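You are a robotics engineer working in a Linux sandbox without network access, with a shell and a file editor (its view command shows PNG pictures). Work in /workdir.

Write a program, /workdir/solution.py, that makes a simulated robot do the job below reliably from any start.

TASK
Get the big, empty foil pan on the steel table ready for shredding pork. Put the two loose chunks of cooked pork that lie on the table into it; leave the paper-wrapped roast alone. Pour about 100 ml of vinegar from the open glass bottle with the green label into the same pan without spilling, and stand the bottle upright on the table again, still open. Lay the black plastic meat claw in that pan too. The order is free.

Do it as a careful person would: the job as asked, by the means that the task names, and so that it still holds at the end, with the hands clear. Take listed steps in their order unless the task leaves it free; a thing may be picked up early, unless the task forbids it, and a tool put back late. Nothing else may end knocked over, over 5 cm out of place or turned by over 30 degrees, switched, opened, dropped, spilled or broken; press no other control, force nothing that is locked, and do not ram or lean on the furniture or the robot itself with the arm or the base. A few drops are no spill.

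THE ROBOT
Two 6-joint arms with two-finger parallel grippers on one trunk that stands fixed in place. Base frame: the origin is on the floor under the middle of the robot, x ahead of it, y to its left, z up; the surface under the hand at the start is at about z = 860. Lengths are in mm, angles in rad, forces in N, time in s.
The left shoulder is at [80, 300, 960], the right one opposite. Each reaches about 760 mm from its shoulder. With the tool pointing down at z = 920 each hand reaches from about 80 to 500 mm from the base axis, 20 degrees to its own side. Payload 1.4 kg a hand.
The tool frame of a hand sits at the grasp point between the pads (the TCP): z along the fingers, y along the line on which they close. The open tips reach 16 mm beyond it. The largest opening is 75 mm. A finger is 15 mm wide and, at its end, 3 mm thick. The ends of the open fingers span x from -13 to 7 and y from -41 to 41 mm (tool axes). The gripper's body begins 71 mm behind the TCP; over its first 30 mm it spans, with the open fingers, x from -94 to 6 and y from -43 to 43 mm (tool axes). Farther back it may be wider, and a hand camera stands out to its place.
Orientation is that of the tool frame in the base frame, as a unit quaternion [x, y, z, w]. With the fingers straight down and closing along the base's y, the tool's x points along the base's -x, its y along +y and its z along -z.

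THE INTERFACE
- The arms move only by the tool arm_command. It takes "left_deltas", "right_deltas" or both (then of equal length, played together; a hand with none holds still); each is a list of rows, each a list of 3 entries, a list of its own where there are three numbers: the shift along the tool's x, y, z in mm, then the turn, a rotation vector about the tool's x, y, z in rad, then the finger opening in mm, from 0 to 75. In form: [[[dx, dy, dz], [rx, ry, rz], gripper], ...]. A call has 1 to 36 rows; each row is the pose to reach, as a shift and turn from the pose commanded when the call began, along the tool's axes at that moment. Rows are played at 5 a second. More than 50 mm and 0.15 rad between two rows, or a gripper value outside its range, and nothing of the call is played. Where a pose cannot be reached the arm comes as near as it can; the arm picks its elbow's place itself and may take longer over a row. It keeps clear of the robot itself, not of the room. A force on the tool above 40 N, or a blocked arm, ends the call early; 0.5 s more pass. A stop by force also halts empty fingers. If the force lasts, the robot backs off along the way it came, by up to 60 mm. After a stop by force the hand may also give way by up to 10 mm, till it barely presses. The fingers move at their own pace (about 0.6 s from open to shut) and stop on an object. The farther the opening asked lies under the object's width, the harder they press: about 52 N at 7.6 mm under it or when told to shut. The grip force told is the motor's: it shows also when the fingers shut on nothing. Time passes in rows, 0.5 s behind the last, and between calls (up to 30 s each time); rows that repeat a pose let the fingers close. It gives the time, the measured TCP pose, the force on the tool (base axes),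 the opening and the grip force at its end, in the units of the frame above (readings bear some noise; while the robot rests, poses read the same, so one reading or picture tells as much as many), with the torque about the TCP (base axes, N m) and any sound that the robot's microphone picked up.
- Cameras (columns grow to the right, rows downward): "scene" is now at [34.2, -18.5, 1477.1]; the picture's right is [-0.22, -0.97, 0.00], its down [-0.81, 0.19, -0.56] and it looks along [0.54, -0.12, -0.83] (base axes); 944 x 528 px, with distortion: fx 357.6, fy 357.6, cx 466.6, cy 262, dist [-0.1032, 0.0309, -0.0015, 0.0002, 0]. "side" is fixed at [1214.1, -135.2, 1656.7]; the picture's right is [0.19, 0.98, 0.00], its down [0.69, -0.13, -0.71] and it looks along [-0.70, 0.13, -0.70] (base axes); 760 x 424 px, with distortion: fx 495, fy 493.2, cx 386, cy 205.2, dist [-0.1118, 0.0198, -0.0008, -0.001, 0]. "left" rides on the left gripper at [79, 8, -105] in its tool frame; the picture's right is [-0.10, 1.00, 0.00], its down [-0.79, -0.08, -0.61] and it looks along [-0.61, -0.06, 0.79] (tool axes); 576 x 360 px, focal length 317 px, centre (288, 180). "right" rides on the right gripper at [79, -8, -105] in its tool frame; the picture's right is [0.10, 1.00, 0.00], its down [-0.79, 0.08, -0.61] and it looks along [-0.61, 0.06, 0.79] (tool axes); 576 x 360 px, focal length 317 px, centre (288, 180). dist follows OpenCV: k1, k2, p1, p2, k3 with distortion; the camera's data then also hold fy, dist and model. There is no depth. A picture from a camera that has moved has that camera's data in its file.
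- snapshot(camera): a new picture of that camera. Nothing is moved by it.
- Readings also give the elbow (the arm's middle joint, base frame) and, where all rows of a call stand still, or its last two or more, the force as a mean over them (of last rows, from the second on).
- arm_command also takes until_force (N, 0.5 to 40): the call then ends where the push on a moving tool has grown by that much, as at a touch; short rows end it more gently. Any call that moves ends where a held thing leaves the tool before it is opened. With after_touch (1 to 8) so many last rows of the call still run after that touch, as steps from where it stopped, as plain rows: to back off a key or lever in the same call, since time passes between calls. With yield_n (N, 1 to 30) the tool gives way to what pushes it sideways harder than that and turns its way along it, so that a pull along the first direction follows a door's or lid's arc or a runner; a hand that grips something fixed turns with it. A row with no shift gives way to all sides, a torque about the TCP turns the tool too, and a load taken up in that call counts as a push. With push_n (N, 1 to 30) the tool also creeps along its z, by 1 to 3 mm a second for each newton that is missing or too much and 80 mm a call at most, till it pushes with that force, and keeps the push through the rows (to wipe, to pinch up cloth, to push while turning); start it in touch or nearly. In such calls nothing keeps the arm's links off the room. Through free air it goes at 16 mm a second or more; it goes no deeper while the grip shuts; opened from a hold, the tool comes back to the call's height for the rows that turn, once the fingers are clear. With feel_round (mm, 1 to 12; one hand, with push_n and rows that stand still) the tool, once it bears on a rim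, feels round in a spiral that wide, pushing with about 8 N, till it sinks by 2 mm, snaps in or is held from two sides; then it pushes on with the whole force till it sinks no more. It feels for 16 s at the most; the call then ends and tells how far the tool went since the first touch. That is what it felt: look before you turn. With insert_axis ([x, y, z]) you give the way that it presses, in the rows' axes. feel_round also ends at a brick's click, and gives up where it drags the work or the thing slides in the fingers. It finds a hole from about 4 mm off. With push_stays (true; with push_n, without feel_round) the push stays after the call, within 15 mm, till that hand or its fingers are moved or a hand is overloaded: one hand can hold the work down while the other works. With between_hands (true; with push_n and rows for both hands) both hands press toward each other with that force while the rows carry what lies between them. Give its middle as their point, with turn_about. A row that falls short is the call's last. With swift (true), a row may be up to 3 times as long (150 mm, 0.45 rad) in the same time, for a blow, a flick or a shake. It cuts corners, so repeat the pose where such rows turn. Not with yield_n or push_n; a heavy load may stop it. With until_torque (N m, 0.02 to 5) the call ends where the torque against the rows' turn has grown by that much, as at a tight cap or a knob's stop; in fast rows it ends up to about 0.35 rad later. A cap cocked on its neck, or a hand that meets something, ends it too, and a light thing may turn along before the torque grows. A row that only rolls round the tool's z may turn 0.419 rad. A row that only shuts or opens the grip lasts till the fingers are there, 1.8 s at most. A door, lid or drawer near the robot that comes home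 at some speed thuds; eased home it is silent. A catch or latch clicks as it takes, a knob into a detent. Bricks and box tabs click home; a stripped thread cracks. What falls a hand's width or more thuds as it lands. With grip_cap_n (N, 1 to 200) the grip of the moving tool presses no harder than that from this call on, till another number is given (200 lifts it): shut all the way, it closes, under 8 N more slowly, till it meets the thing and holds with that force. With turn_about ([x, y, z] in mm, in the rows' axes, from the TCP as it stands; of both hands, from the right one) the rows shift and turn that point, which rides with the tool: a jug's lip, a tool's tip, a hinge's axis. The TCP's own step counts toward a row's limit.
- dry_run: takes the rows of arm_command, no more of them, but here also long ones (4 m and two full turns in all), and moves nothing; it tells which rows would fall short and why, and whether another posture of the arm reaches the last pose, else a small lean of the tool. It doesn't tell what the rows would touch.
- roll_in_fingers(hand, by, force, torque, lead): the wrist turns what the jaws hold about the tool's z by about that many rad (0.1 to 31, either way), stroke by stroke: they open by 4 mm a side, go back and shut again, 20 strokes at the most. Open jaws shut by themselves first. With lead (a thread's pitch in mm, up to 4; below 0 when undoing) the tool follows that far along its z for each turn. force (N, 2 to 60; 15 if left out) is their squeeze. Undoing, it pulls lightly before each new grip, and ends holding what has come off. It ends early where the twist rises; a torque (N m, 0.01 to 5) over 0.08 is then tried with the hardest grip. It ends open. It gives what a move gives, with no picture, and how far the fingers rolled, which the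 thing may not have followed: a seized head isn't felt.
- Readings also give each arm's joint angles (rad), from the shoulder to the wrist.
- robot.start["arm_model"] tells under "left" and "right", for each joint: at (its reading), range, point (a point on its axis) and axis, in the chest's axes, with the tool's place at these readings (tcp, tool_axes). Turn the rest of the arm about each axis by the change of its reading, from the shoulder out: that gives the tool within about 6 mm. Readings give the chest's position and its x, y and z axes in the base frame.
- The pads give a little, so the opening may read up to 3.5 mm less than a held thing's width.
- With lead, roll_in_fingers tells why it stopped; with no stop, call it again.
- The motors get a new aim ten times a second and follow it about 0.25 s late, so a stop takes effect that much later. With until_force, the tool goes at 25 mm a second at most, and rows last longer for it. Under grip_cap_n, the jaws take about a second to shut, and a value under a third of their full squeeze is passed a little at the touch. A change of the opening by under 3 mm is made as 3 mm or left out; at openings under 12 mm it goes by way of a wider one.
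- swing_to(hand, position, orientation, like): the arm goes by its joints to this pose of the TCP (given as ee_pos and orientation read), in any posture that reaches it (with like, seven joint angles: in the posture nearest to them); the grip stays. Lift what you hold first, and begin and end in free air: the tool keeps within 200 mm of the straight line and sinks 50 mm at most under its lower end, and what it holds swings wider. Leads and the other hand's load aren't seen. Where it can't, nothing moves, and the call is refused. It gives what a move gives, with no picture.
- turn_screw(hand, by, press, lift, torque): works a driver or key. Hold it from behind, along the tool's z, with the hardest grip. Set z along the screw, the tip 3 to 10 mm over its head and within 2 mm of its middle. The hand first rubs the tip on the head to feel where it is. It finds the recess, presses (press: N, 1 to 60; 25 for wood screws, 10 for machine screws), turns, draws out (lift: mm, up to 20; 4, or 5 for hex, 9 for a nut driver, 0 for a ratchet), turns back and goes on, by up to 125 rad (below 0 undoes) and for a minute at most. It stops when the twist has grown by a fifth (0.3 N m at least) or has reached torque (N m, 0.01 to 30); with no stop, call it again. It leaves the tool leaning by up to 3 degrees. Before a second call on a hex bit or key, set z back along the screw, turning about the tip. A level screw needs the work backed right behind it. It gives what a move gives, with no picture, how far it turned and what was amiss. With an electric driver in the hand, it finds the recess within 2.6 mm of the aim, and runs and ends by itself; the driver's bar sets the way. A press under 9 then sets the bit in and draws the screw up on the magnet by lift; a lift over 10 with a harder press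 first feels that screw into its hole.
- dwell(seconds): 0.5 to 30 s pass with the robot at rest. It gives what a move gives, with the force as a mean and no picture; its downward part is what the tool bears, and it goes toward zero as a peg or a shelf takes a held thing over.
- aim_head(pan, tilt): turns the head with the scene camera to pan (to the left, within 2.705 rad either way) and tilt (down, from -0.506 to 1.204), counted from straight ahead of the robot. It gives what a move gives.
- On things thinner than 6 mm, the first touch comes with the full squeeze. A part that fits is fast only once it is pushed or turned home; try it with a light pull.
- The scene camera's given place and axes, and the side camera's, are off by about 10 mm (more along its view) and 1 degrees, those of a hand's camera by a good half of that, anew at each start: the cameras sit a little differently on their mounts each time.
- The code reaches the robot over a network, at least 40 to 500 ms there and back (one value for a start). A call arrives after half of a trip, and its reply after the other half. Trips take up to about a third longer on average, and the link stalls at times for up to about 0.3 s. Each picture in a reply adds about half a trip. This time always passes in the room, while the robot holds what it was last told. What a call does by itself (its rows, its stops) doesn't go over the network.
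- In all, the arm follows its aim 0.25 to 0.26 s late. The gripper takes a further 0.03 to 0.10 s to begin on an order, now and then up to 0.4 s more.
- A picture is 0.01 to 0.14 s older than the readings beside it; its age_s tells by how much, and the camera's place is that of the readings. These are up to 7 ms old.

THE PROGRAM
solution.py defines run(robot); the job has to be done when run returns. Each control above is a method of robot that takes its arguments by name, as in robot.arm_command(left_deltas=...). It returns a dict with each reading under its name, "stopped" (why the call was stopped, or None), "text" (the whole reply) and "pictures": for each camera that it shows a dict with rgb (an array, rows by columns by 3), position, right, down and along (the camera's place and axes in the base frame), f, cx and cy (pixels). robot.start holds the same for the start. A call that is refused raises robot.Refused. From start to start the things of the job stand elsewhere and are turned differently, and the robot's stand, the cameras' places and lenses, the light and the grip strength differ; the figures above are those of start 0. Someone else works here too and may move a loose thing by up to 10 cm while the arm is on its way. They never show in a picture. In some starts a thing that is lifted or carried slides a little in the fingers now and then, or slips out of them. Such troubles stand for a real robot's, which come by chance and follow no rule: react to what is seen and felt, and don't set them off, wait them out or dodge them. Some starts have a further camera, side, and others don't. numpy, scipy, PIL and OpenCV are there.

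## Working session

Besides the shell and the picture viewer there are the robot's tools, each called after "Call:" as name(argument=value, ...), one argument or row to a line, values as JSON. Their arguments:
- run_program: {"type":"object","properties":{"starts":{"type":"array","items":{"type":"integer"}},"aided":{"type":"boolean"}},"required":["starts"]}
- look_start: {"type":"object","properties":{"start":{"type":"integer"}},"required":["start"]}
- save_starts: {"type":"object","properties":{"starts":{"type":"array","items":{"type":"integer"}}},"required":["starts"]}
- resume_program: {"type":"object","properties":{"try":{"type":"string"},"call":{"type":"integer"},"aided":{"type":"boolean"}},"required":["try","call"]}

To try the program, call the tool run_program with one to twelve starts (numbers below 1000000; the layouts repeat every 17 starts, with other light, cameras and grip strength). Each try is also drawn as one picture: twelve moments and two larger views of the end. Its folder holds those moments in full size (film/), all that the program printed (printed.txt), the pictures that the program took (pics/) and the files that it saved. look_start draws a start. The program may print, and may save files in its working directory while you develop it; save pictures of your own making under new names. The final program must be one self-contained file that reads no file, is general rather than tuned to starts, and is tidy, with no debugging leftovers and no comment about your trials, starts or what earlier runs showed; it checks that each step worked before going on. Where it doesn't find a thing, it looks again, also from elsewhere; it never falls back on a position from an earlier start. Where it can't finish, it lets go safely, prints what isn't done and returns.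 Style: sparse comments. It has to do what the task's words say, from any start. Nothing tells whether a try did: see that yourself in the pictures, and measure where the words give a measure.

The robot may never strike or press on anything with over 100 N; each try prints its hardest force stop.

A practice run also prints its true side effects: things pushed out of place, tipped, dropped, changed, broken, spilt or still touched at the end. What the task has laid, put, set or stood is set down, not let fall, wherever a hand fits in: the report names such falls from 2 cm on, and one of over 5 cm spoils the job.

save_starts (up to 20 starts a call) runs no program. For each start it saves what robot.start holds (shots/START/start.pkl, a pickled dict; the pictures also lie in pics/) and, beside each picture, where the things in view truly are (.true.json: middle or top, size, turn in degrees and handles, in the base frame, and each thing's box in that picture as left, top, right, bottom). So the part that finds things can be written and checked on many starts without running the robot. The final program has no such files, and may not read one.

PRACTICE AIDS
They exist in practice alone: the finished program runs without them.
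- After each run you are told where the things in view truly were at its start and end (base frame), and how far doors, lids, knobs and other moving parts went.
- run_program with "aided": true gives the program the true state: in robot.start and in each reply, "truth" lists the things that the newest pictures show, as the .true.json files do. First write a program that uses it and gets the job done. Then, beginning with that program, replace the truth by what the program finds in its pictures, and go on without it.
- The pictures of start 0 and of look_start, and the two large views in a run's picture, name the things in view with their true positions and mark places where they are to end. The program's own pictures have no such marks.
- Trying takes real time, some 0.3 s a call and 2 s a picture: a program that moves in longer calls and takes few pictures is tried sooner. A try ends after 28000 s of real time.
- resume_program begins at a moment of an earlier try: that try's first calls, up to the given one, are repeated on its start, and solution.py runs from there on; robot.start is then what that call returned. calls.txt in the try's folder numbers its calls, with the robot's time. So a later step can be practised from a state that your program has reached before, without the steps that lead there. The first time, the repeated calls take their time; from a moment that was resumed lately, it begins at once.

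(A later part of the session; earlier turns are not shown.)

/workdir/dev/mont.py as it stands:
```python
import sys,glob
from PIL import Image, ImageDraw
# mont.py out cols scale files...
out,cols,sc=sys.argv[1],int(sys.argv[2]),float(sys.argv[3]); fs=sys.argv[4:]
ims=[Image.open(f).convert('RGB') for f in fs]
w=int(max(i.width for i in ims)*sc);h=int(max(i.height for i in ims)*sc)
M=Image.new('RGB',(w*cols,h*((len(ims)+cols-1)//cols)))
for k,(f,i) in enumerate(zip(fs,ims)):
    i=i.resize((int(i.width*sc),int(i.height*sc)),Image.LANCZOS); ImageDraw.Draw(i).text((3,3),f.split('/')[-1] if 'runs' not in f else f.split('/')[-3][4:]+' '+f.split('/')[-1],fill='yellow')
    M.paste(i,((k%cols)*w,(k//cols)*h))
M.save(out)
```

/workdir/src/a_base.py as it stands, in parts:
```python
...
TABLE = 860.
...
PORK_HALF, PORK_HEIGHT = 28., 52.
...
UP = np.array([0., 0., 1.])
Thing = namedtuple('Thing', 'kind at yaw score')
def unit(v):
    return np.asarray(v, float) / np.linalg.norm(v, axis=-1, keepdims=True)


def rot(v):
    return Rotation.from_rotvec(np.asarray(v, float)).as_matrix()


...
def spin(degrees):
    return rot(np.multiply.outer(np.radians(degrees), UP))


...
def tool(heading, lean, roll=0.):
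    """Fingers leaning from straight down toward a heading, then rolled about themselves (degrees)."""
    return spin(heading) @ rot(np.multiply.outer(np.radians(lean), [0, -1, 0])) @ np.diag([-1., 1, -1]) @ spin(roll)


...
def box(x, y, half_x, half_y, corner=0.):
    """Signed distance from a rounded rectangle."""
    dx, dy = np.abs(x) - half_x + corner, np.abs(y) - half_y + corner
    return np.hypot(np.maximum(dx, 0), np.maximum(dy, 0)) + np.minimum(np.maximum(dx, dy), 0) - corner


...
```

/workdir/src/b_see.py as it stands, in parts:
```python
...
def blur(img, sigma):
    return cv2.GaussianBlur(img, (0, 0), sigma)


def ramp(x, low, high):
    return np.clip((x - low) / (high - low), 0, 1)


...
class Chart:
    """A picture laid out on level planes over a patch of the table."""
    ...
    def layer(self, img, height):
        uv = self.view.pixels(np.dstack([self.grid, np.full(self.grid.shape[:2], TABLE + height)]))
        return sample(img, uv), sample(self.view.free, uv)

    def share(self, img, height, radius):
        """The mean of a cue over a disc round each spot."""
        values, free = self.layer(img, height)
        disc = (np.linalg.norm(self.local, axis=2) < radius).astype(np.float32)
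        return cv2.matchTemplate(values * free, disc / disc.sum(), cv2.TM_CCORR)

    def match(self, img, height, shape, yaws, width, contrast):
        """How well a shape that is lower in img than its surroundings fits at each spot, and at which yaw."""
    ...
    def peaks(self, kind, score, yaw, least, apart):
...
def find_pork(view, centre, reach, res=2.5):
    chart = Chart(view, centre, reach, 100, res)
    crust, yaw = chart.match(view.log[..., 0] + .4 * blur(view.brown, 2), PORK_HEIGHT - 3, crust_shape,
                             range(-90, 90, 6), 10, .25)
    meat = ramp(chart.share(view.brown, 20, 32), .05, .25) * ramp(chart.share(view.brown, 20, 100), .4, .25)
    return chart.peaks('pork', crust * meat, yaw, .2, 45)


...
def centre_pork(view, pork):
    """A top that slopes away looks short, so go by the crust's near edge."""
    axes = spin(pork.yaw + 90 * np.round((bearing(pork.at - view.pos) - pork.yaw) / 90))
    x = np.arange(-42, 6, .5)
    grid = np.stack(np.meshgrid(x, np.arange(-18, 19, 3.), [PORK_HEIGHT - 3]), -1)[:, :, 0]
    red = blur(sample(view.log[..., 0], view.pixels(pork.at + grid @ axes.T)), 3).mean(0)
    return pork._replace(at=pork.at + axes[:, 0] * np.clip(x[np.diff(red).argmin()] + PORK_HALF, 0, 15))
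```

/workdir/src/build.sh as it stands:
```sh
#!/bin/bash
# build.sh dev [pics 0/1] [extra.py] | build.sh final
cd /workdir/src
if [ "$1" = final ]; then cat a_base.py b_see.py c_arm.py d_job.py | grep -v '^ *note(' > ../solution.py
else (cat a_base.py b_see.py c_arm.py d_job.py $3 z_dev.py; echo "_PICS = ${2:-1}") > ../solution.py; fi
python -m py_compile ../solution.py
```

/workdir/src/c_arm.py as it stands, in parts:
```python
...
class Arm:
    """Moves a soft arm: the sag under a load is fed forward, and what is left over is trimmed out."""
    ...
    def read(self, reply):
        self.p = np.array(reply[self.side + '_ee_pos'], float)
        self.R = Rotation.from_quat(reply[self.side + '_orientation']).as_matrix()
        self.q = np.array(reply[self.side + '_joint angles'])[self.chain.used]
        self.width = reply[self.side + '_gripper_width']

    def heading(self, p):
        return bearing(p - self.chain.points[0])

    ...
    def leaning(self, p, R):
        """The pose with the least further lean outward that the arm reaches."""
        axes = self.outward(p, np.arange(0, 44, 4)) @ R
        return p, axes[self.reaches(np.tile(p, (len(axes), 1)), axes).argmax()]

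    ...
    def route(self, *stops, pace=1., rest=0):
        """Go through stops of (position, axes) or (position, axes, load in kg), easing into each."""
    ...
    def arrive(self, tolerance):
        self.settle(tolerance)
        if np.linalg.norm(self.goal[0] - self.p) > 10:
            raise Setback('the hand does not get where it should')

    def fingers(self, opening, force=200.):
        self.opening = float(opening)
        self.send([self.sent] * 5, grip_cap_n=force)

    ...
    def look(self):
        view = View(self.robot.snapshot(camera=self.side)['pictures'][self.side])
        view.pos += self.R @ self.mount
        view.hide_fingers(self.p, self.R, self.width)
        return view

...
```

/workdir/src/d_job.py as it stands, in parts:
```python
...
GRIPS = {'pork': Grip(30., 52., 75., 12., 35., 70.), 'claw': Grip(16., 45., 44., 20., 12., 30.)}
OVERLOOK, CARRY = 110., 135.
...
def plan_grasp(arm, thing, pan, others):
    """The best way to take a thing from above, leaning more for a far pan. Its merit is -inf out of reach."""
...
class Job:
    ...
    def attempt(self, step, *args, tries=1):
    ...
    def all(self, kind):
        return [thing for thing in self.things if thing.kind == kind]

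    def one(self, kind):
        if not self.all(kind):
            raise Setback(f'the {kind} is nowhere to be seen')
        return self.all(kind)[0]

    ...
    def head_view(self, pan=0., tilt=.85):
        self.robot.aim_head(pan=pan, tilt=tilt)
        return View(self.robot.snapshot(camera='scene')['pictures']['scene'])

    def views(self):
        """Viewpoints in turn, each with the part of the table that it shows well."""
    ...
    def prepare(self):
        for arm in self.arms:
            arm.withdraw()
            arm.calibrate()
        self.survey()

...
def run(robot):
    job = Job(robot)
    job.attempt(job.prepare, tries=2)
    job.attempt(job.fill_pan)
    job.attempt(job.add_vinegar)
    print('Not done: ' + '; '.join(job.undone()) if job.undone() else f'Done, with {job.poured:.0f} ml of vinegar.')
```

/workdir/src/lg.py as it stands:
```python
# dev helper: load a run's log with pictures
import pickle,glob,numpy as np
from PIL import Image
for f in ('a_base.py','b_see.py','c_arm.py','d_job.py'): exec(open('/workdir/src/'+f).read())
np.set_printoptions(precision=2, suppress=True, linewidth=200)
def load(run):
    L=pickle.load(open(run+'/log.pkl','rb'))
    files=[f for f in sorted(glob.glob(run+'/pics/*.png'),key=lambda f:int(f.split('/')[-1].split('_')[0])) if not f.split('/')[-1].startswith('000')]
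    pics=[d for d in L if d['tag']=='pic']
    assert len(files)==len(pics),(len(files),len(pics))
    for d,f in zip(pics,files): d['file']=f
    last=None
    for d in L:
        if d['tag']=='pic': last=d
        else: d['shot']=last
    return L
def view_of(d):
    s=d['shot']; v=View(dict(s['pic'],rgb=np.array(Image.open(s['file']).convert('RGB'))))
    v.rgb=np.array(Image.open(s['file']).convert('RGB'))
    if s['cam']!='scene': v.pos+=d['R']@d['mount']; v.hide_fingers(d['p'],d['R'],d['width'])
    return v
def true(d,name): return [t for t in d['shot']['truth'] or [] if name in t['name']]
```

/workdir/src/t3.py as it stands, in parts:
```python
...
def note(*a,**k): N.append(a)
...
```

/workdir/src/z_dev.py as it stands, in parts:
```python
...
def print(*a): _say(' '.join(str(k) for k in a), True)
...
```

```bash
cd /workdir/runs && python - <<'EOF'
import os,sys
os.chdir('/workdir/src'); exec(open('lg.py').read())
import subprocess
fs=[]
for r in ('015_start12','015_start0','015_start9','015_start13'):
    L=load('../runs/'+r)
    for i,d in enumerate(L):
        if d['tag']=='shut' and d['width']>40: fs.append(d['shot']['file']); print(r,d['n'],d['width'],d['p'],[ {k:v for k,v in t.items() if k not in ('name','box')} for t in true(d,'pork')])
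subprocess.run(['python','../dev/mont.py','/tmp/m.png','3','0.75']+fs)
EOF
sed -n 52,80p 015_start9/notes.txt | cut -c1-220
```

```text
015_start12 69 53.6 [ 429.2 -363.4  889.4] [{'centre': [436.0, -363.0, 885.0], 'size': [65.0, 55.0, 49.0], 'yaw': 0.0, 'tilt': 0, 'foot_top_z': [860.0, 909.0]}, {'centre': [432.0, -480.0, 887.0], 'size': [55.0, 55.0, 54.0], 'yaw': 0.0, 'tilt': 0, 'foot_top_z': [860.0, 914.0]}]
015_start12 100 53.6 [ 439.3 -477.8  887.5] [{'centre': [491.0, -165.0, 889.0], 'size': [65.0, 55.0, 49.0], 'yaw': 3.0, 'tilt': 0, 'foot_top_z': [864.0, 913.0]}, {'centre': [433.0, -480.0, 889.0], 'size': [55.0, 55.0, 54.0], 'yaw': 5.0, 'tilt': 4, 'foot_top_z': [860.0, 918.0]}]
015_start0 64 53.7 [ 445.3 -387.5  888.1] [{'centre': [531.0, -243.0, 885.0], 'size': [65.0, 55.0, 49.0], 'yaw': 1.0, 'tilt': 0, 'foot_top_z': [860.0, 909.0]}, {'centre': [432.0, -383.0, 887.0], 'size': [55.0, 55.0, 54.0], 'yaw': -1.0, 'tilt': 0, 'foot_top_z': [860.0, 914.0]}]
015_start0 96 58.8 [ 529.7 -246.9  888.1] [{'centre': [532.0, -248.0, 885.0], 'size': [65.0, 55.0, 49.0], 'yaw': 3.0, 'tilt': 1, 'foot_top_z': [860.0, 910.0]}, {'centre': [397.0, -382.0, 888.0], 'size': [55.0, 55.0, 54.0], 'yaw': 131.0, 'tilt': 90, 'foot_top_z': [860.0, 915.0]}]
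015_start9 60 53.5 [ 446.8 -283.   887.6] [{'centre': [436.0, -160.0, 885.0], 'size': [65.0, 55.0, 49.0], 'yaw': 0.0, 'tilt': 0, 'foot_top_z': [860.0, 909.0]}, {'centre': [432.0, -284.0, 887.0], 'size': [55.0, 55.0, 54.0], 'yaw': -1.0, 'tilt': 0, 'foot_top_z': [860.0, 914.0]}]
015_start9 94 55.9 [ 440.2 -159.4  889. ] [{'centre': [436.0, -163.0, 885.0], 'size': [65.0, 55.0, 49.0], 'yaw': 0.0, 'tilt': 0, 'foot_top_z': [860.0, 909.0]}, {'centre': [473.0, 142.0, 891.0], 'size': [55.0, 55.0, 54.0], 'yaw': 2.0, 'tilt': 0, 'foot_top_z': [864.0, 918.0]}]
015_start13 60 53.4 [ 445.6 -283.   890.4] [{'centre': [436.0, -160.0, 885.0], 'size': [65.0, 55.0, 49.0], 'yaw': 0.0, 'tilt': 0, 'foot_top_z': [860.0, 909.0]}, {'centre': [432.0, -282.0, 887.0], 'size': [55.0, 55.0, 54.0], 'yaw': -2.0, 'tilt': 0, 'foot_top_z': [860.0, 914.0]}]
015_start13 90 56.2 [ 433.4 -159.8  887.3] [{'centre': [434.0, -160.0, 886.0], 'size': [65.0, 55.0, 49.0], 'yaw': 8.0, 'tilt': 2, 'foot_top_z': [860.0, 911.0]}, {'centre': [451.0, 129.0, 891.0], 'size': [55.0, 55.0, 54.0], 'yaw': -1.0, 'tilt': 0, 'foot_top_z': [864.0, 918.0]}]
#131 t172 bottle [552.87 376.2  862.01] [-0.01  0.01  1.  ] 1.353 | p[532.3 394.9 967.6] e[1.1 0.6 0.7] r[ 0.1 -0.   0. ] w74.9 f0 load0.000
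#135 t176 bottle shut  | p[550.5 380.5 966.3] e[1.5 1.1 1.3] r[-0.  -0.4 -0.1] w64.3 f60 load0.000
#136 t176 gauge [-0.73  3.59  0.01 -0.01] 0.605 21.750 0.290
#136 t176 gauge [-0.73  3.59  0.01 -0.01] 0.605 -4.250 0.319
#138 t180 gauge [-0.23  1.45  0.04  0.  ] 0.198 -25.500 0.099
#138 t180 gauge [-0.23  1.45  0.04  0.  ] 0.198 -54.500 0.311
#138 t180 bottle lifted  | p[ 556.   380.2 1021.9] e[ 5.5 -0.3 20.6] r[ 0.8 -4.2 -1.6] w65.8 f0 load0.630
#140 t183 gauge [ 0.33  0.25 -0.01 -0.01] 0.205 18.250 0.091
#140 t183 gauge [ 0.33  0.25 -0.01 -0.01] 0.205 -67.000 0.037
#140 t183 bottle lifted  | p[ 552.8  381.2 1092.6] e[ 2.3  0.7 -8.7] r[-0.3  0.5 -0.5] w23.8 f59 load0.630
Setback: the fingers hold nothing
#142 t185 let go  | p[ 554.7  379.3 1134. ] e[ 4.2 -1.2 32.7] r[ 2.2 -6.4 -1.4] w74.9 f0 load0.630
#148 t197 survey [pan(640,105 y-0 s0.73) pork(500,160 y-6 s0.47) pork(490,68 y-6 s0.33) claw(606,117 y18 s0.35) bottle(561,402 y0 s0.76)]
#151 t205 bottle [541.85 390.68 864.07] [ 0.02 -0.04  1.  ] 1.691 | p[ 437.1  501.3 1011.6] e[ 1.3 -0.3 -1.4] r[ 0.4  0.7 -0.3] w74.9 f0 load0.000
#154 t208 bottle [542.22 386.84 865.04] [ 0.02 -0.02  1.  ] 1.663 | p[455.  456.6 984.1] e[ 0.7 -0.7  2.1] r[-0.2 -0.  -0.1] w74.9 f0 load0.000
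#159 t212 bottle [541.72 387.85 863.7 ] [ 0.   -0.01  1.  ] 1.577 | p[487.7 430.  966.4] e[ 0.5 -0.2 -1.6] r[-0.2  0.3  0.1] w74.9 f0 load0.000
#164 t216 bottle [544.35 385.72 860.02] [-0.03  0.01  1.  ] 1.470 | p[505.4 417.9 964.1] e[ 1.6  0.6 -2.6] r[0.2 0.4 0.3] w74.9 f0 load0.000
#167 t218 bottle [543.79 386.01 859.69] [-0.02  0.01  1.  ] 1.453 | p[523.1 400.7 962. ] e[-0.  -0.1 -1. ] r[0.  0.4 0.1] w74.9 f0 load0.000
#170 t221 bottle shut  | p[540.5 387.9 962.4] e[ 1.1 -0.7 -0.3] r[ 0.3  0.2 -0.1] w64.3 f60 load0.000
#171 t221 gauge [ 0.83 -5.12 -0.01 -0.  ] 0.459 19.500 0.174
#171 t221 gauge [ 0.83 -5.12 -0.01 -0.  ] 0.459 -5.250 0.331
#173 t225 gauge [ 0.38 -4.77 -0.01  0.  ] 0.460 -67.000 0.188
#173 t225 gauge [ 0.38 -4.77 -0.01  0.  ] 0.460 -5.250 0.340
#173 t225 bottle lifted  | p[540.3 387.1 987.4] e[ -0.2  -0.8 -10. ] r[-0.3  0.5 -0.1] w64.3 f60 load0.630
Setback: the bottle has slid in the fingers
#174 t225 gauge [ 0.53 -4.73 -0.01  0.  ] 0.451 -67.000 0.186
#174 t225 gauge [ 0.53 -4.73 -0.01  0.  ] 0.451 -5.250 0.343
#177 t229 above stand  | p[ 541.3  389.1 1075.1] e[0.8 1.2 1.2] r[ 0.1 -0.   0.1] w64.3 f60 load0.630
#183 t235 stood  | p[ 541.   388.5 1021.5] e[  0.5   0.6 -27.4] r[-0.2  1.8 -0.1] w64.3 f60 load0.000
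```

View /tmp/m.png

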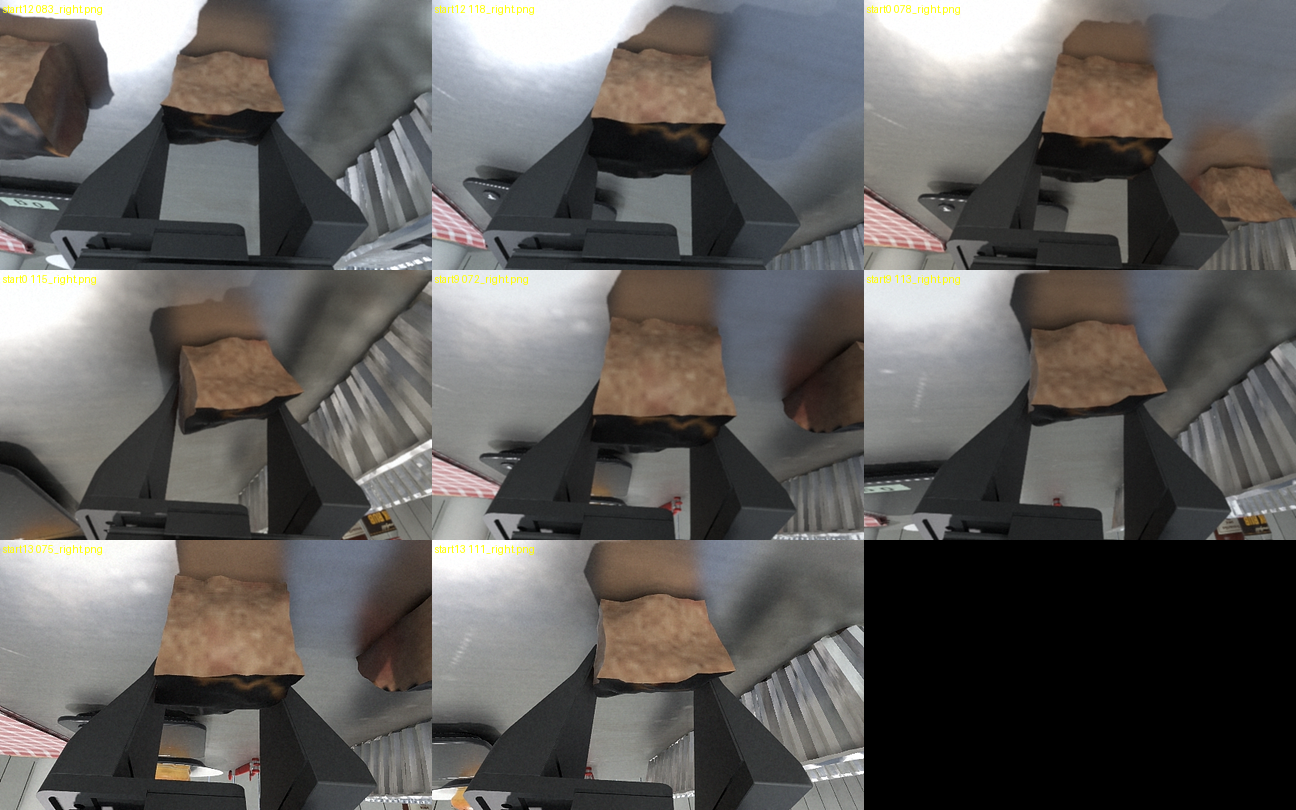

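```bash
cd /workdir/src && cat x2.py; cat > x3.py <<'EOF'

def run(robot):
    arm = Arm(robot, 'right'); arm.opening = 0.
    p, R = arm.p, arm.R
    for h in (15, 30, 50, 80, 135):
        try: arm.route((p + h * UP, R, .15), pace=.6)
        except Setback as e: print(e)
        r = robot.snapshot(camera='right')
        print(h, arm.p.round(), arm.width, robot.last['right_finger_force'], [(t['centre'], t['yaw'], t['tilt']) for t in r['truth'] if 'pork' in t['name']])
EOF
./build.sh dev 1 x3.py
```

```text
_pp = plan_pour
def plan_pour(arm, R, pan, others): return _pp(arm, R, pan._replace(at=pan.at + [0, 400, 0]), [])
Job.fill_pan = lambda s: None
```

Call:
resume_program(
  try="015_start12",
  call=99,
  aided=true,
)

```text
start 12: the program ran to its end; ended at 138 s after 10 calls; force stops 0; side effects: pork right piece8 tipped; picture: runs/016_start12/film.png
truly, at the start (base frame, mm): piece of pork middle [436.0, -360.0, 885.0], turned 0.0 degrees; big foil pan middle [630.0, -110.0, 900.0], turned 0.0 degrees; piece of pork middle [432.0, -480.0, 887.0], turned 0.0 degrees; condiment bottle middle [550.0, 180.0, 976.0], turned 0.0 degrees; carving table top [800.0, 150.0, 860.0], turned 0.0 degrees; meat claw middle [632.0, -366.0, 871.0], turned 8.0 degrees; lid middle [420.0, 150.0, 869.0], turned 0.0 degrees; middle table drawer middle [511.0, 150.0, 719.0], slid to 0.0 (shut 0.0, open 380.0); right table drawer middle [511.0, -540.0, 719.0], slid to 0.0 (shut 0.0, open 380.0)
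truly, at the end (base frame, mm): piece of pork middle [491.0, -165.0, 889.0], turned 3.0 degrees; big foil pan middle [626.0, -110.0, 900.0], turned 0.0 degrees; piece of pork middle [382.0, -505.0, 888.0], turned 177.0 degrees; condiment bottle middle [550.0, 180.0, 976.0], turned 0.0 degrees; carving table top [800.0, 150.0, 860.0], turned 0.0 degrees; meat claw middle [634.0, -133.0, 875.0], turned 6.0 degrees; kitchen scale tare button middle [614.0, -625.0, 879.0], slid to -0.0 (shut 0.0, open 2.0); right table drawer middle [511.0, -540.0, 719.0], slid to 0.0 (shut 0.0, open 380.0); kitchen scale middle [700.0, -570.0, 869.0], turned -90.0 degrees; lid middle [420.0, 150.0, 869.0], turned 0.0 degrees
truly, parts that move: middle table drawer slides from 0 (shut) to 380 (open) mm: 0 at the start, 0 to 0 on the way, 0 at the end; right table drawer slides from 0 (shut) to 380 (open) mm: 0 at the start, 0 to 0 on the way, 0 at the end; kitchen scale tare button slides from 0 (shut) to 2 (open) mm: -0 at the start, -0 to -0 on the way, -0 at the end
15 [ 437. -478.  898.] 52.6 11.0 [([491.0, -165.0, 889.0], 3.0, 0), ([432.0, -479.0, 898.0], 6.0, 4)]
30 [ 438. -478.  911.] 52.6 11.6 [([491.0, -165.0, 889.0], 3.0, 0), ([433.0, -480.0, 911.0], 6.0, 4)]
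50 [ 439. -478.  929.] 52.6 10.7 [([491.0, -165.0, 889.0], 3.0, 0), ([433.0, -480.0, 929.0], 6.0, 4)]
80 [ 440. -480.  962.] 49.2 0.0 [([491.0, -165.0, 889.0], 3.0, 0), ([384.0, -504.0, 889.0], -135.0, 93)]
stopped in row 1 (right hand): the held thing left the tool; the commanded pose is now the measured one
135 [ 440. -480.  964.] 27.7 0.0 [([491.0, -165.0, 889.0], 3.0, 0), ([382.0, -505.0, 888.0], 177.0, 90)]
```

```bash
cd /workdir/src && cat > x4.py <<'EOF'

def _truth(robot):
    r = robot.snapshot(camera='scene')
    return [t for t in r['truth'] if 'pork' in t['name']]

def run(robot):
    job = Job(robot); job.prepare()
    rng = np.random.default_rng(int(abs(robot.start['right_ee_pos'][0] * 1000 + robot.start['left_ee_pos'][1] * 77)))
    arm = job.arms[1]; grip = GRIPS['pork']; pan = job.one('pan')
    homes = [np.array([450., pan.at[1] - 265, TABLE]), np.array([460., pan.at[1] - 400, TABLE])]
    for it in range(6):
        job.head_view()
        ts = sorted(_truth(robot), key=lambda t: -t['centre'][1])
        note('truth')
        if len(ts) < 2: break
        t = ts[it % 2]
        at = np.r_[t['centre'][:2], TABLE]
        if at[0] < 340: break
        th = Thing('pork', at, t['yaw'], 1)
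        o = Thing('pork', np.r_[ts[1 - it % 2]['centre'][:2], TABLE], ts[1 - it % 2]['yaw'], 1)
        g = plan_grasp(arm, th, pan, [pan, o] + job.all('claw'))
        R = g.R; arm.opening = 75.
        sight = unit(UP * 1.5 - R[:, 2] + .5 * R[:, 0])
        try:
            for height, err in ((OVERLOOK, 20), (grip.look, 6), (grip.look, 2)):
                back = sight / sight[2] if height == OVERLOOK else R[:, 2] / R[2, 2]
                arm.route(arm.leaning(at + grip.height * UP + height * back + rng.normal(0, err, 3) * [1, 1, 0], R))
                arm.look(); note('look', height, th, arm=arm)
            p = at + grip.height * UP
            arm.route((p + 18 * R[:, 2] / R[2, 2], R), pace=.6); arm.arrive(2)
            arm.route((p, R), pace=.4); arm.fingers(0, 20)
            arm.route((p + 70 * UP, R, .15))
            R2 = tool(arm.heading(p) + rng.uniform(-25, 25), 0) @ spin(0)
            ax = unit(R[:, 1] * [1, 1, 0]); s = np.sign(np.cross(ax, R[:, 2]) @ spin(arm.heading(p))[:, 0])
            R2 = spin(rng.uniform(-40, 40)) @ rot(ax * s * np.radians(rng.uniform(50, 58))) @ R
            arm.route((homes[it % 2] + 110 * UP, R2)); arm.route((homes[it % 2] + 62 * UP, R2), pace=.6)
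        except Setback as e: print(e)
        arm.fingers(75); job.attempt(arm.withdraw)
    job.head_view(); note('truth')
    for view, c, r in job.views(): note('view', c, r, arm=None)
EOF
./build.sh dev 1 x4.py
```

```text
(no output)
```

Call:
run_program(
  starts=[0,12,5],
  aided=true,
)

```text
start 0: the program ran to its end; ended at 195 s after 133 calls; force stops 1, the hardest at 40 N; side effects: pork right piece8 tipped; pork right piece11 tipped; picture: runs/017_start0/film.png
truly, at the start (base frame, mm): piece of pork middle [436.0, -260.0, 885.0], turned 0.0 degrees; big foil pan middle [630.0, -10.0, 900.0], turned 0.0 degrees; piece of pork middle [432.0, -380.0, 887.0], turned 0.0 degrees; condiment bottle middle [550.0, 280.0, 976.0], turned 0.0 degrees; carving table top [800.0, 250.0, 860.0], turned 0.0 degrees; meat claw middle [632.0, -266.0, 871.0], turned 8.0 degrees; lid middle [420.0, 250.0, 869.0], turned 0.0 degrees; middle table drawer middle [511.0, 250.0, 719.0], slid to 0.0 (shut 0.0, open 380.0); right table drawer middle [511.0, -440.0, 719.0], slid to 0.0 (shut 0.0, open 380.0); kitchen scale tare button middle [614.0, -525.0, 879.0], slid to -0.0 (shut 0.0, open 2.0); kitchen scale middle [700.0, -470.0, 869.0], turned -90.0 degrees
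truly, at the end (base frame, mm): piece of pork middle [488.0, -242.0, 871.0], turned -151.0 degrees; big foil pan middle [630.0, -10.0, 900.0], turned 0.0 degrees; piece of pork middle [440.0, -375.0, 884.0], turned 152.0 degrees; condiment bottle middle [550.0, 280.0, 976.0], turned 0.0 degrees; carving table top [800.0, 250.0, 860.0], turned 0.0 degrees; meat claw middle [632.0, -266.0, 871.0], turned 8.0 degrees; lid middle [420.0, 250.0, 869.0], turned 0.0 degrees; right table drawer middle [511.0, -440.0, 719.0], slid to 0.0 (shut 0.0, open 380.0); kitchen scale tare button middle [614.0, -525.0, 879.0], slid to -0.0 (shut 0.0, open 2.0)
truly, parts that move: middle table drawer slides from 0 (shut) to 380 (open) mm: 0 at the start, 0 to 0 on the way, 0 at the end; right table drawer slides from 0 (shut) to 380 (open) mm: 0 at the start, 0 to 0 on the way, 0 at the end; kitchen scale tare button slides from 0 (shut) to 2 (open) mm: -0 at the start, -0 to -0 on the way, -0 at the end
stopped in row 3 (right hand): the force on the tool passed its limit at 40 N (the readings are from after the stop); the commanded pose is now the measured one
the hand does not get where it should

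start 12: the program ran to its end; ended at 190 s after 138 calls; force stops 0; side effects: pork right piece8 tipped; picture: runs/017_start12/film.png
truly, at the start (base frame, mm): piece of pork middle [436.0, -360.0, 885.0], turned 0.0 degrees; big foil pan middle [630.0, -110.0, 900.0], turned 0.0 degrees; piece of pork middle [432.0, -480.0, 887.0], turned 0.0 degrees; condiment bottle middle [550.0, 180.0, 976.0], turned 0.0 degrees; carving table top [800.0, 150.0, 860.0], turned 0.0 degrees; meat claw middle [632.0, -366.0, 871.0], turned 8.0 degrees; lid middle [420.0, 150.0, 869.0], turned 0.0 degrees; middle table drawer middle [511.0, 150.0, 719.0], slid to 0.0 (shut 0.0, open 380.0); right table drawer middle [511.0, -540.0, 719.0], slid to 0.0 (shut 0.0, open 380.0)
truly, at the end (base frame, mm): piece of pork middle [478.0, -370.0, 885.0], turned 27.0 degrees; big foil pan middle [630.0, -110.0, 900.0], turned 0.0 degrees; piece of pork middle [432.0, -488.0, 888.0], turned 140.0 degrees; condiment bottle middle [550.0, 180.0, 976.0], turned 0.0 degrees; carving table top [800.0, 150.0, 860.0], turned 0.0 degrees; meat claw middle [632.0, -366.0, 871.0], turned 8.0 degrees; lid middle [420.0, 150.0, 869.0], turned 0.0 degrees; right table drawer middle [511.0, -540.0, 719.0], slid to 0.0 (shut 0.0, open 380.0)
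truly, parts that move: middle table drawer slides from 0 (shut) to 380 (open) mm: 0 at the start, 0 to 0 on the way, 0 at the end; right table drawer slides from 0 (shut) to 380 (open) mm: 0 at the start, 0 to 0 on the way, 0 at the end; kitchen scale tare button slides from 0 (shut) to 2 (open) mm: -0 at the start, -0 to -0 on the way, -0 at the end
stopped in row 3 (right hand): the held thing left the tool; the commanded pose is now the measured one

start 5: the program ran to its end; ended at 199 s after 140 calls; force stops 2, the hardest at 40 N; side effects: pork right piece8 tipped; pork right piece11 tipped; pork right piece11 was dropped, not set down; picture: runs/017_start5/film.png
truly, at the start (base frame, mm): piece of pork middle [436.0, -160.0, 885.0], turned 0.0 degrees; big foil pan middle [630.0, 90.0, 900.0], turned 0.0 degrees; piece of pork middle [432.0, -280.0, 887.0], turned 0.0 degrees; condiment bottle middle [550.0, 380.0, 976.0], turned 0.0 degrees; carving table top [800.0, 350.0, 860.0], turned 0.0 degrees; meat claw middle [632.0, -166.0, 871.0], turned 8.0 degrees; lid middle [420.0, 350.0, 869.0], turned 0.0 degrees; middle table drawer middle [511.0, 350.0, 719.0], slid to 0.0 (shut 0.0, open 380.0); right table drawer middle [511.0, -340.0, 719.0], slid to 0.0 (shut 0.0, open 380.0); kitchen scale middle [700.0, -370.0, 869.0], turned -90.0 degrees
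truly, at the end (base frame, mm): piece of pork middle [524.0, -134.0, 871.0], turned -89.0 degrees; big foil pan middle [630.0, 90.0, 900.0], turned 0.0 degrees; piece of pork middle [447.0, -288.0, 888.0], turned 162.0 degrees; condiment bottle middle [550.0, 380.0, 976.0], turned 0.0 degrees; carving table top [800.0, 350.0, 860.0], turned 0.0 degrees; meat claw middle [632.0, -166.0, 871.0], turned 8.0 degrees; lid middle [420.0, 350.0, 869.0], turned 0.0 degrees; kitchen scale tare button middle [614.0, -425.0, 879.0], slid to -0.0 (shut 0.0, open 2.0)
truly, parts that move: middle table drawer slides from 0 (shut) to 380 (open) mm: 0 at the start, 0 to 0 on the way, 0 at the end; right table drawer slides from 0 (shut) to 380 (open) mm: 0 at the start, 0 to 0 on the way, 0 at the end; kitchen scale tare button slides from 0 (shut) to 2 (open) mm: -0 at the start, -0 to -0 on the way, -0 at the end
stopped in row 3 (right hand): the force on the tool passed its limit at 40 N (the readings are from after the stop); the commanded pose is now the measured one
stopped in row 3 (right hand): the force on the tool passed its limit at 40 N (the readings are from after the stop); the commanded pose is now the measured one
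```

```bash
cd /workdir/src && python - <<'EOF'
exec(open('lg.py').read())
import subprocess
fs=[]
for r in ('017_start0','017_start12','017_start5'):
    L=load('../runs/'+r)
    for i,d in enumerate(L):
        if d['tag']=='truth': print(r,d['n'],[(t['centre'],t['yaw'],t['tilt'],t['foot_top_z']) for t in true(d,'pork')])
    ls=[d for d in L if d['tag']=='look']
    fs+=[d['shot']['file'] for d in ls[6:] if d['a'][0]>100][:4]
subprocess.run(['python','../dev/mont.py','/tmp/m.png','4','0.65']+fs)
EOF
```

```text
017_start0 11 [([436.0, -260.0, 885.0], 0.0, 0, [860.0, 909.0]), ([432.0, -380.0, 887.0], 0.0, 0, [860.0, 914.0])]
017_start0 30 [([439.0, -246.0, 893.0], -6.0, 90, [860.0, 925.0]), ([432.0, -380.0, 887.0], 0.0, 0, [860.0, 914.0])]
017_start0 49 [([439.0, -246.0, 893.0], -6.0, 90, [860.0, 925.0]), ([438.0, -393.0, 888.0], 127.0, 90, [860.0, 915.0])]
017_start0 68 [([418.0, -254.0, 871.0], -157.0, 156, [832.0, 910.0]), ([438.0, -393.0, 888.0], 127.0, 90, [860.0, 915.0])]
017_start0 84 [([418.0, -254.0, 871.0], -157.0, 156, [832.0, 910.0]), ([439.0, -390.0, 888.0], 166.0, 90, [860.0, 915.0])]
017_start0 103 [([488.0, -242.0, 871.0], -151.0, 156, [832.0, 910.0]), ([439.0, -390.0, 888.0], 166.0, 90, [860.0, 915.0])]
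017_start0 121 [([488.0, -242.0, 871.0], -151.0, 156, [832.0, 910.0]), ([440.0, -375.0, 884.0], 152.0, 174, [854.0, 914.0])]
017_start12 11 [([436.0, -360.0, 885.0], 0.0, 0, [860.0, 909.0]), ([432.0, -480.0, 887.0], 0.0, 0, [860.0, 914.0])]
017_start12 30 [([487.0, -386.0, 885.0], -8.0, 0, [860.0, 909.0]), ([432.0, -480.0, 887.0], 0.0, 0, [860.0, 914.0])]
017_start12 49 [([487.0, -386.0, 885.0], -8.0, 0, [860.0, 909.0]), ([434.0, -501.0, 888.0], 103.0, 90, [860.0, 915.0])]
017_start12 68 [([481.0, -369.0, 885.0], 27.0, 0, [860.0, 909.0]), ([434.0, -501.0, 888.0], 103.0, 90, [860.0, 915.0])]
017_start12 89 [([481.0, -369.0, 885.0], 27.0, 0, [860.0, 909.0]), ([472.0, -564.0, 888.0], 115.0, 90, [860.0, 915.0])]
017_start12 106 [([478.0, -370.0, 885.0], 27.0, 0, [860.0, 909.0]), ([472.0, -564.0, 888.0], 115.0, 90, [860.0, 915.0])]
017_start12 126 [([478.0, -370.0, 885.0], 27.0, 0, [860.0, 909.0]), ([432.0, -488.0, 888.0], 140.0, 90, [860.0, 915.0])]
017_start5 11 [([436.0, -160.0, 885.0], 0.0, 0, [860.0, 909.0]), ([432.0, -280.0, 887.0], 0.0, 0, [860.0, 914.0])]
017_start5 32 [([425.0, -179.0, 893.0], 23.0, 90, [860.0, 925.0]), ([432.0, -280.0, 887.0], 0.0, 0, [860.0, 914.0])]
017_start5 51 [([425.0, -179.0, 893.0], 23.0, 90, [860.0, 925.0]), ([435.0, -276.0, 888.0], 153.0, 90, [860.0, 915.0])]
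017_start5 70 [([415.0, -163.0, 871.0], -163.0, 156, [832.0, 910.0]), ([435.0, -276.0, 888.0], 153.0, 90, [860.0, 915.0])]
017_start5 89 [([415.0, -163.0, 871.0], -163.0, 156, [832.0, 910.0]), ([452.0, -274.0, 884.0], 178.0, 174, [854.0, 914.0])]
017_start5 110 [([524.0, -134.0, 871.0], -89.0, 156, [832.0, 910.0]), ([452.0, -274.0, 884.0], 178.0, 174, [854.0, 914.0])]
017_start5 128 [([524.0, -134.0, 871.0], -89.0, 156, [832.0, 910.0]), ([447.0, -288.0, 888.0], 162.0, 90, [860.0, 915.0])]
```

View /tmp/m.png

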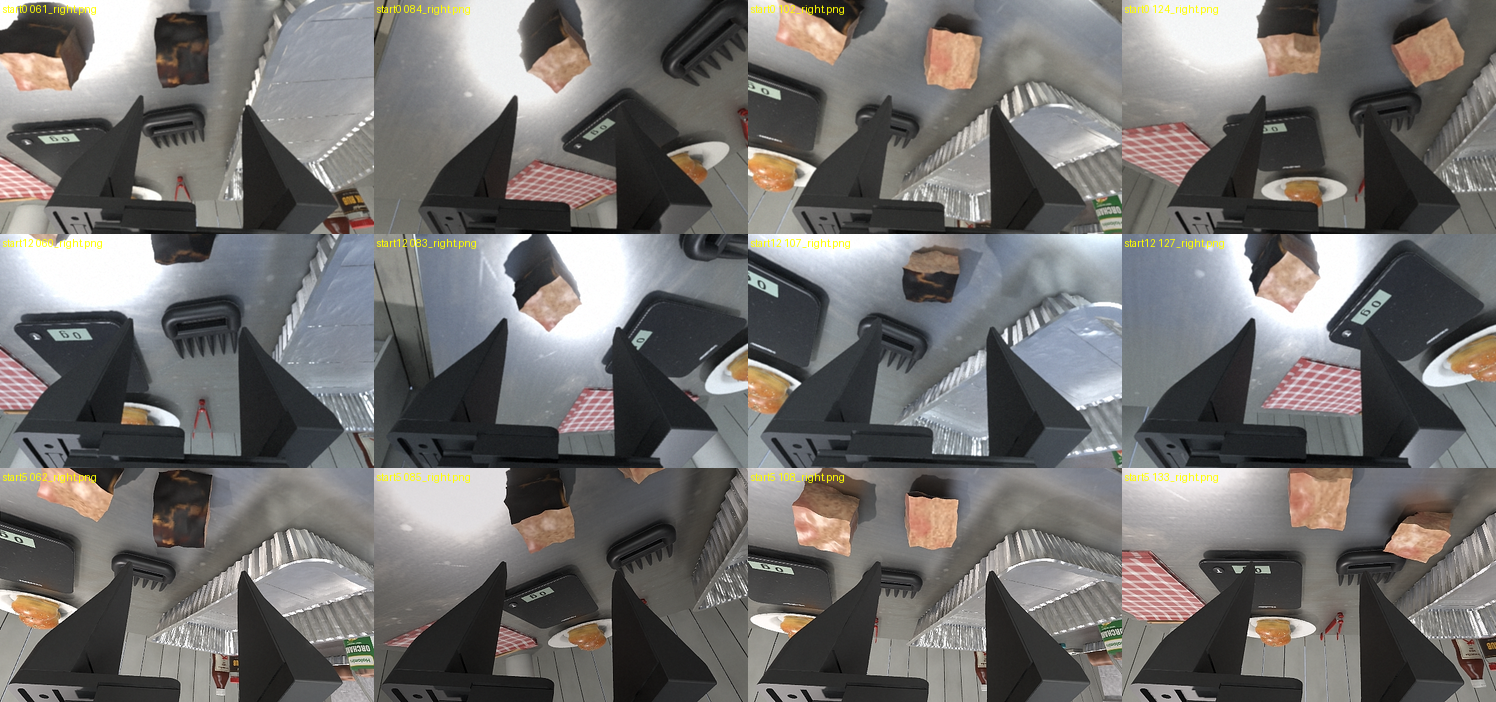

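```bash
cd /workdir/src && cat > t16.py <<'EOF'
exec(open('lg.py').read())
tiles=[]
for r in ('017_start0','017_start12','017_start5'):
    L=load('../runs/'+r)
    hs=[d for d in L if d['tag']=='truth'][2::2]
    ls=[d for d in L if d['tag']=='look'][6:]
    row=[[],[]]
    for d in hs+ls[1::3]:
        v=view_of(d); ts=true(d,'pork')
        c=np.mean([t['centre'] for t in ts],0) if d['tag']=='truth' else d['a'][1][1]
        ch=Chart(v,c[:2],50 if d['tag']=='truth' else 20,80,1.2 if d['tag']=='truth' else .925)
        rgb=ch.layer(v.rgb.astype(np.float32),50)[0]
        r_,g_,b_=np.moveaxis(v.log,2,0)
        cue=np.dstack([ch.layer(k.astype(np.float32),50)[0] for k in (ramp(r_-b_,0,.8),v.brown,ramp(r_,3.5,5.6))])*255
        for k,im in zip(row,(rgb,cue)): k.append(cv2.resize(im[::-1,::-1].astype(np.uint8),(210,210)))
    tiles+=[np.hstack(k[:7]) for k in row]
Image.fromarray(np.vstack(tiles)).save('/tmp/m.png')
EOF
python t16.py
```

```text
(no output)
```

View /tmp/m.png

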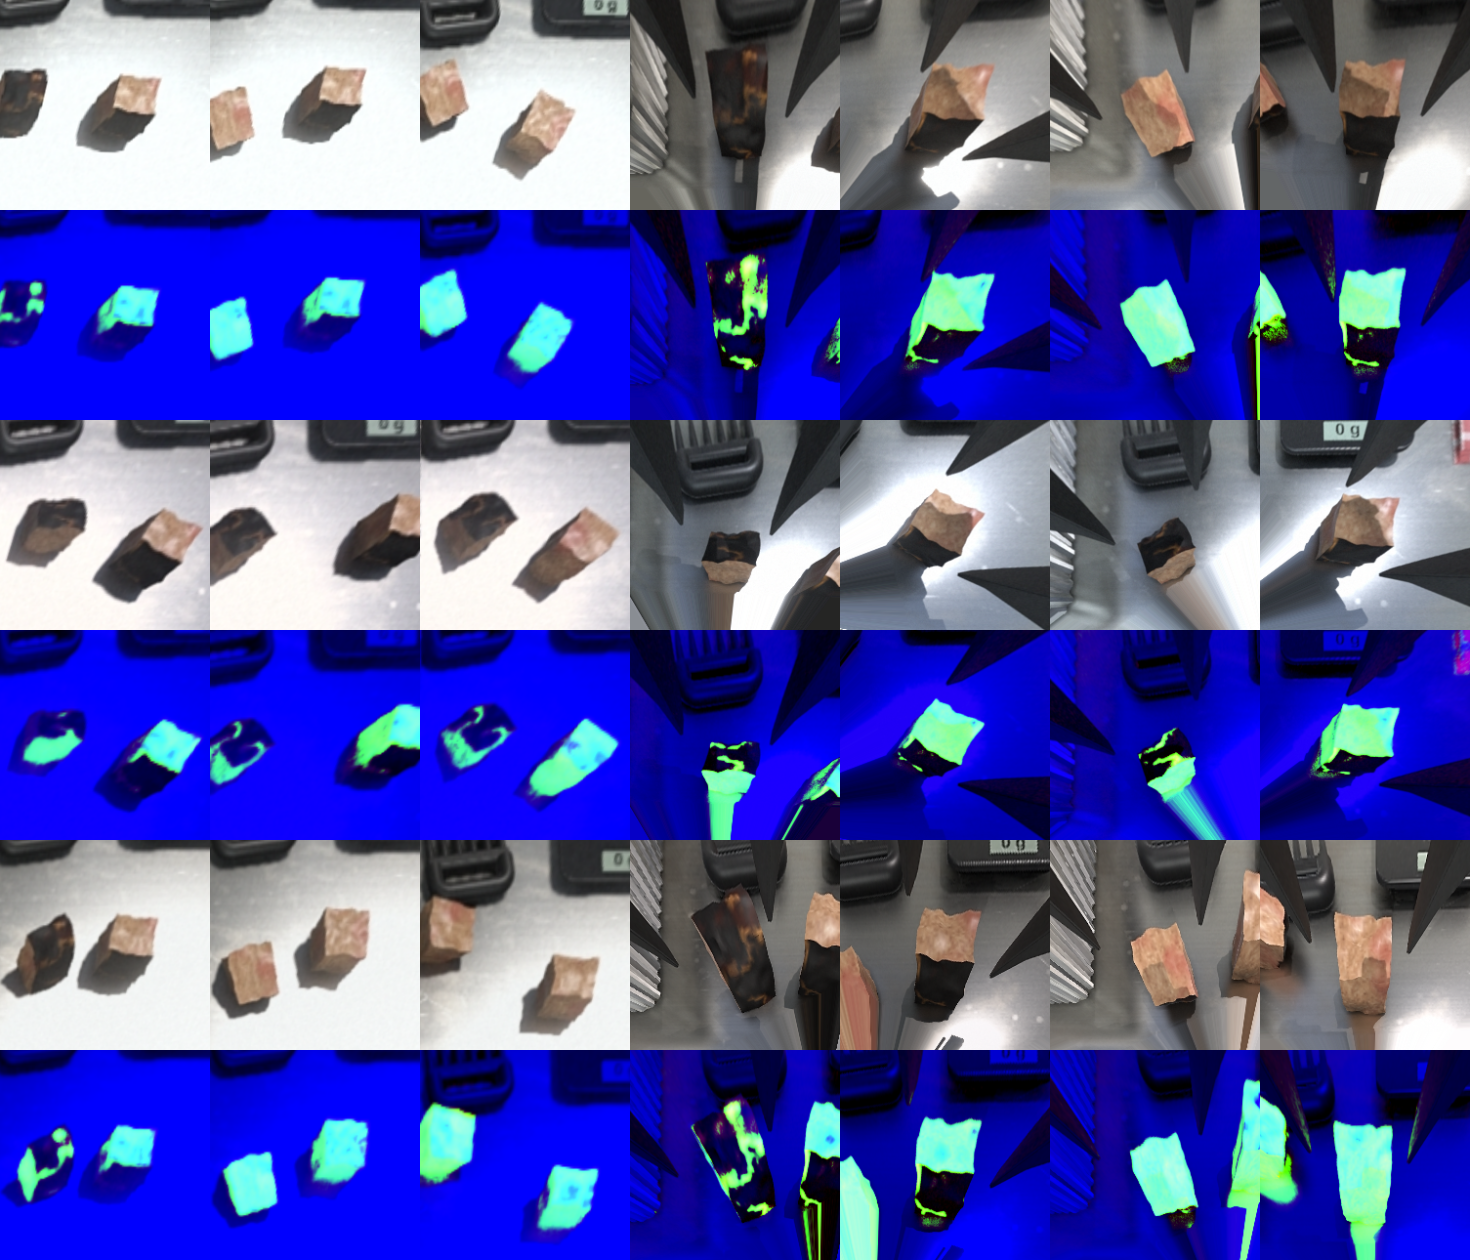

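```bash
cd /workdir/src && cp b_see.py ../dev/b_see_v5.py && cat > t17.py <<'EOF'
exec(open('lg.py').read())
import sys
def flesh_shape(x,y): return box(x,y,26,26,4)<0
def find2(view, centre, reach, res=2.5):
    chart = Chart(view, centre, reach, 100, res)
    top, yaw = chart.match(-blur(view.brown,1) * (.4+ramp(view.log[..., 0],4.3,5.3)), PORK_HEIGHT+1, flesh_shape, range(-48, 48, 6), 10, .2)
    meat = ramp(chart.share(view.brown, PORK_HEIGHT, 20), .5, .8) * ramp(chart.share(view.brown, 20, 100), .5, .3)
    return chart.peaks('pork', top * meat, yaw, .2, 45)
tiles=[]
for r in ('017_start0','017_start12','017_start5'):
    L=load('../runs/'+r)
    hs=[d for d in L if d['tag']=='truth']
    ls=[d for d in L if d['tag']=='look']
    for d in hs[1:]+ls[6:]:
        v=view_of(d); ts=true(d,'pork')
        if d['tag']=='truth':
            a=find_pork(v,(570,0),(250,600)); b=find2(v,(570,0),(250,600)); c=np.mean([t['centre'] for t in ts],0)
            print(r,[(t['centre'][:2],t['tilt']) for t in ts],'crust',[(f.at[:2].round(),round(f.score,2)) for f in a],'flesh',[(f.at[:2].round(),round(f.score,2)) for f in b])
            ch=Chart(v,c[:2],70,80,1.5)
        else:
            c=d['a'][1][1]; a=[centre_pork(v,f) for f in find_pork(v,c[:2],50,1.25)]; b=find2(v,c[:2],50,1.25)
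            ch=Chart(v,c[:2],20,60,.8)
        rgb=np.ascontiguousarray(ch.layer(v.rgb.astype(np.float32),52)[0].astype(np.uint8))
        def px(q): return ((q[:,:2]-ch.grid[0,0])/ch.res)[:,::-1].astype(np.int32)
        for fs,col in ((a,(255,0,0)),(b,(0,255,0))):
            for f in fs: cv2.polylines(rgb,[px(f.at+np.array([[28,28,0],[28,-28,0],[-28,-28,0],[-28,28,0]])@spin(f.yaw).T)],True,col,1)
        for t in ts: cv2.circle(rgb,tuple(px(np.array([t['centre']]))[0].tolist()),3,(0,0,255),-1)
        rgb=cv2.resize(rgb[::-1,::-1],(160,160),interpolation=cv2.INTER_AREA)
        cv2.putText(rgb,' '.join('%.2f'%f.score for f in a),(2,12),0,.4,(255,0,0),1);cv2.putText(rgb,' '.join('%.2f'%f.score for f in b),(2,26),0,.4,(0,200,0),1)
        tiles.append(rgb)
tiles+=[tiles[0]*0]*(-len(tiles)%9)
Image.fromarray(np.vstack([np.hstack(tiles[i:i+9]) for i in range(0,len(tiles),9)])).save('/tmp/m.png')
EOF
python t17.py | sed 's/array//g'
```

```text
017_start0 [([439.0, -246.0], 90), ([432.0, -380.0], 0)] crust [(([ 442., -348.]), 0.42), (([ 460., -222.]), 0.35)] flesh [(([ 405., -328.]), 0.29)]
017_start0 [([439.0, -246.0], 90), ([438.0, -393.0], 90)] crust [(([ 460., -220.]), 0.34)] flesh [(([ 450., -355.]), 0.44)]
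017_start0 [([418.0, -254.0], 156), ([438.0, -393.0], 90)] crust [] flesh [(([ 410., -215.]), 0.52), (([ 450., -355.]), 0.44)]
017_start0 [([418.0, -254.0], 156), ([439.0, -390.0], 90)] crust [] flesh [(([ 410., -215.]), 0.52), (([ 450., -352.]), 0.44)]
017_start0 [([488.0, -242.0], 156), ([439.0, -390.0], 90)] crust [] flesh [(([ 475., -205.]), 0.46), (([ 450., -352.]), 0.43)]
017_start0 [([488.0, -242.0], 156), ([440.0, -375.0], 174)] crust [] flesh [(([ 442., -332.]), 0.52), (([ 475., -205.]), 0.45)]
017_start12 [([487.0, -386.0], 0), ([432.0, -480.0], 0)] crust [(([ 445., -502.]), 0.43), (([ 470., -398.]), 0.36), (([ 430., -460.]), 0.24)] flesh [(([ 402., -470.]), 0.33), (([ 442., -375.]), 0.24)]
017_start12 [([487.0, -386.0], 0), ([434.0, -501.0], 90)] crust [(([ 470., -398.]), 0.34)] flesh [(([ 448., -520.]), 0.61), (([ 445., -375.]), 0.24)]
017_start12 [([481.0, -369.0], 0), ([434.0, -501.0], 90)] crust [(([ 470., -378.]), 0.33)] flesh [(([ 448., -520.]), 0.61)]
017_start12 [([481.0, -369.0], 0), ([472.0, -564.0], 90)] crust [(([ 470., -378.]), 0.33), (([ 465., -588.]), 0.22)] flesh [(([ 485., -588.]), 0.57)]
017_start12 [([478.0, -370.0], 0), ([472.0, -564.0], 90)] crust [(([ 468., -378.]), 0.33), (([ 465., -588.]), 0.21)] flesh [(([ 485., -588.]), 0.58)]
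017_start12 [([478.0, -370.0], 0), ([432.0, -488.0], 90)] crust [(([ 468., -378.]), 0.34), (([ 412., -470.]), 0.23)] flesh [(([ 440., -505.]), 0.54), (([ 408., -472.]), 0.28)]
017_start5 [([425.0, -179.0], 90), ([432.0, -280.0], 0)] crust [(([ 438., -268.]), 0.44), (([ 432., -165.]), 0.37)] flesh [(([ 395., -250.]), 0.29)]
017_start5 [([425.0, -179.0], 90), ([435.0, -276.0], 90)] crust [(([ 432., -165.]), 0.38)] flesh [(([ 438., -258.]), 0.54)]
017_start5 [([415.0, -163.0], 156), ([435.0, -276.0], 90)] crust [(([ 370., -132.]), 0.22)] flesh [(([ 440., -258.]), 0.52), (([ 390., -142.]), 0.52)]
017_start5 [([415.0, -163.0], 156), ([452.0, -274.0], 174)] crust [(([ 370., -132.]), 0.22)] flesh [(([ 390., -142.]), 0.52), (([ 448., -255.]), 0.46)]
017_start5 [([524.0, -134.0], 156), ([452.0, -274.0], 174)] crust [(([ 562., -110.]), 0.38), (([ 560., -155.]), 0.29), (([470., -98.]), 0.22)] flesh [(([ 448., -255.]), 0.47), (([ 505., -120.]), 0.41)]
017_start5 [([524.0, -134.0], 156), ([447.0, -288.0], 90)] crust [(([ 562., -110.]), 0.38), (([ 560., -155.]), 0.29), (([470., -98.]), 0.22)] flesh [(([ 442., -268.]), 0.53), (([ 505., -120.]), 0.42)]
```

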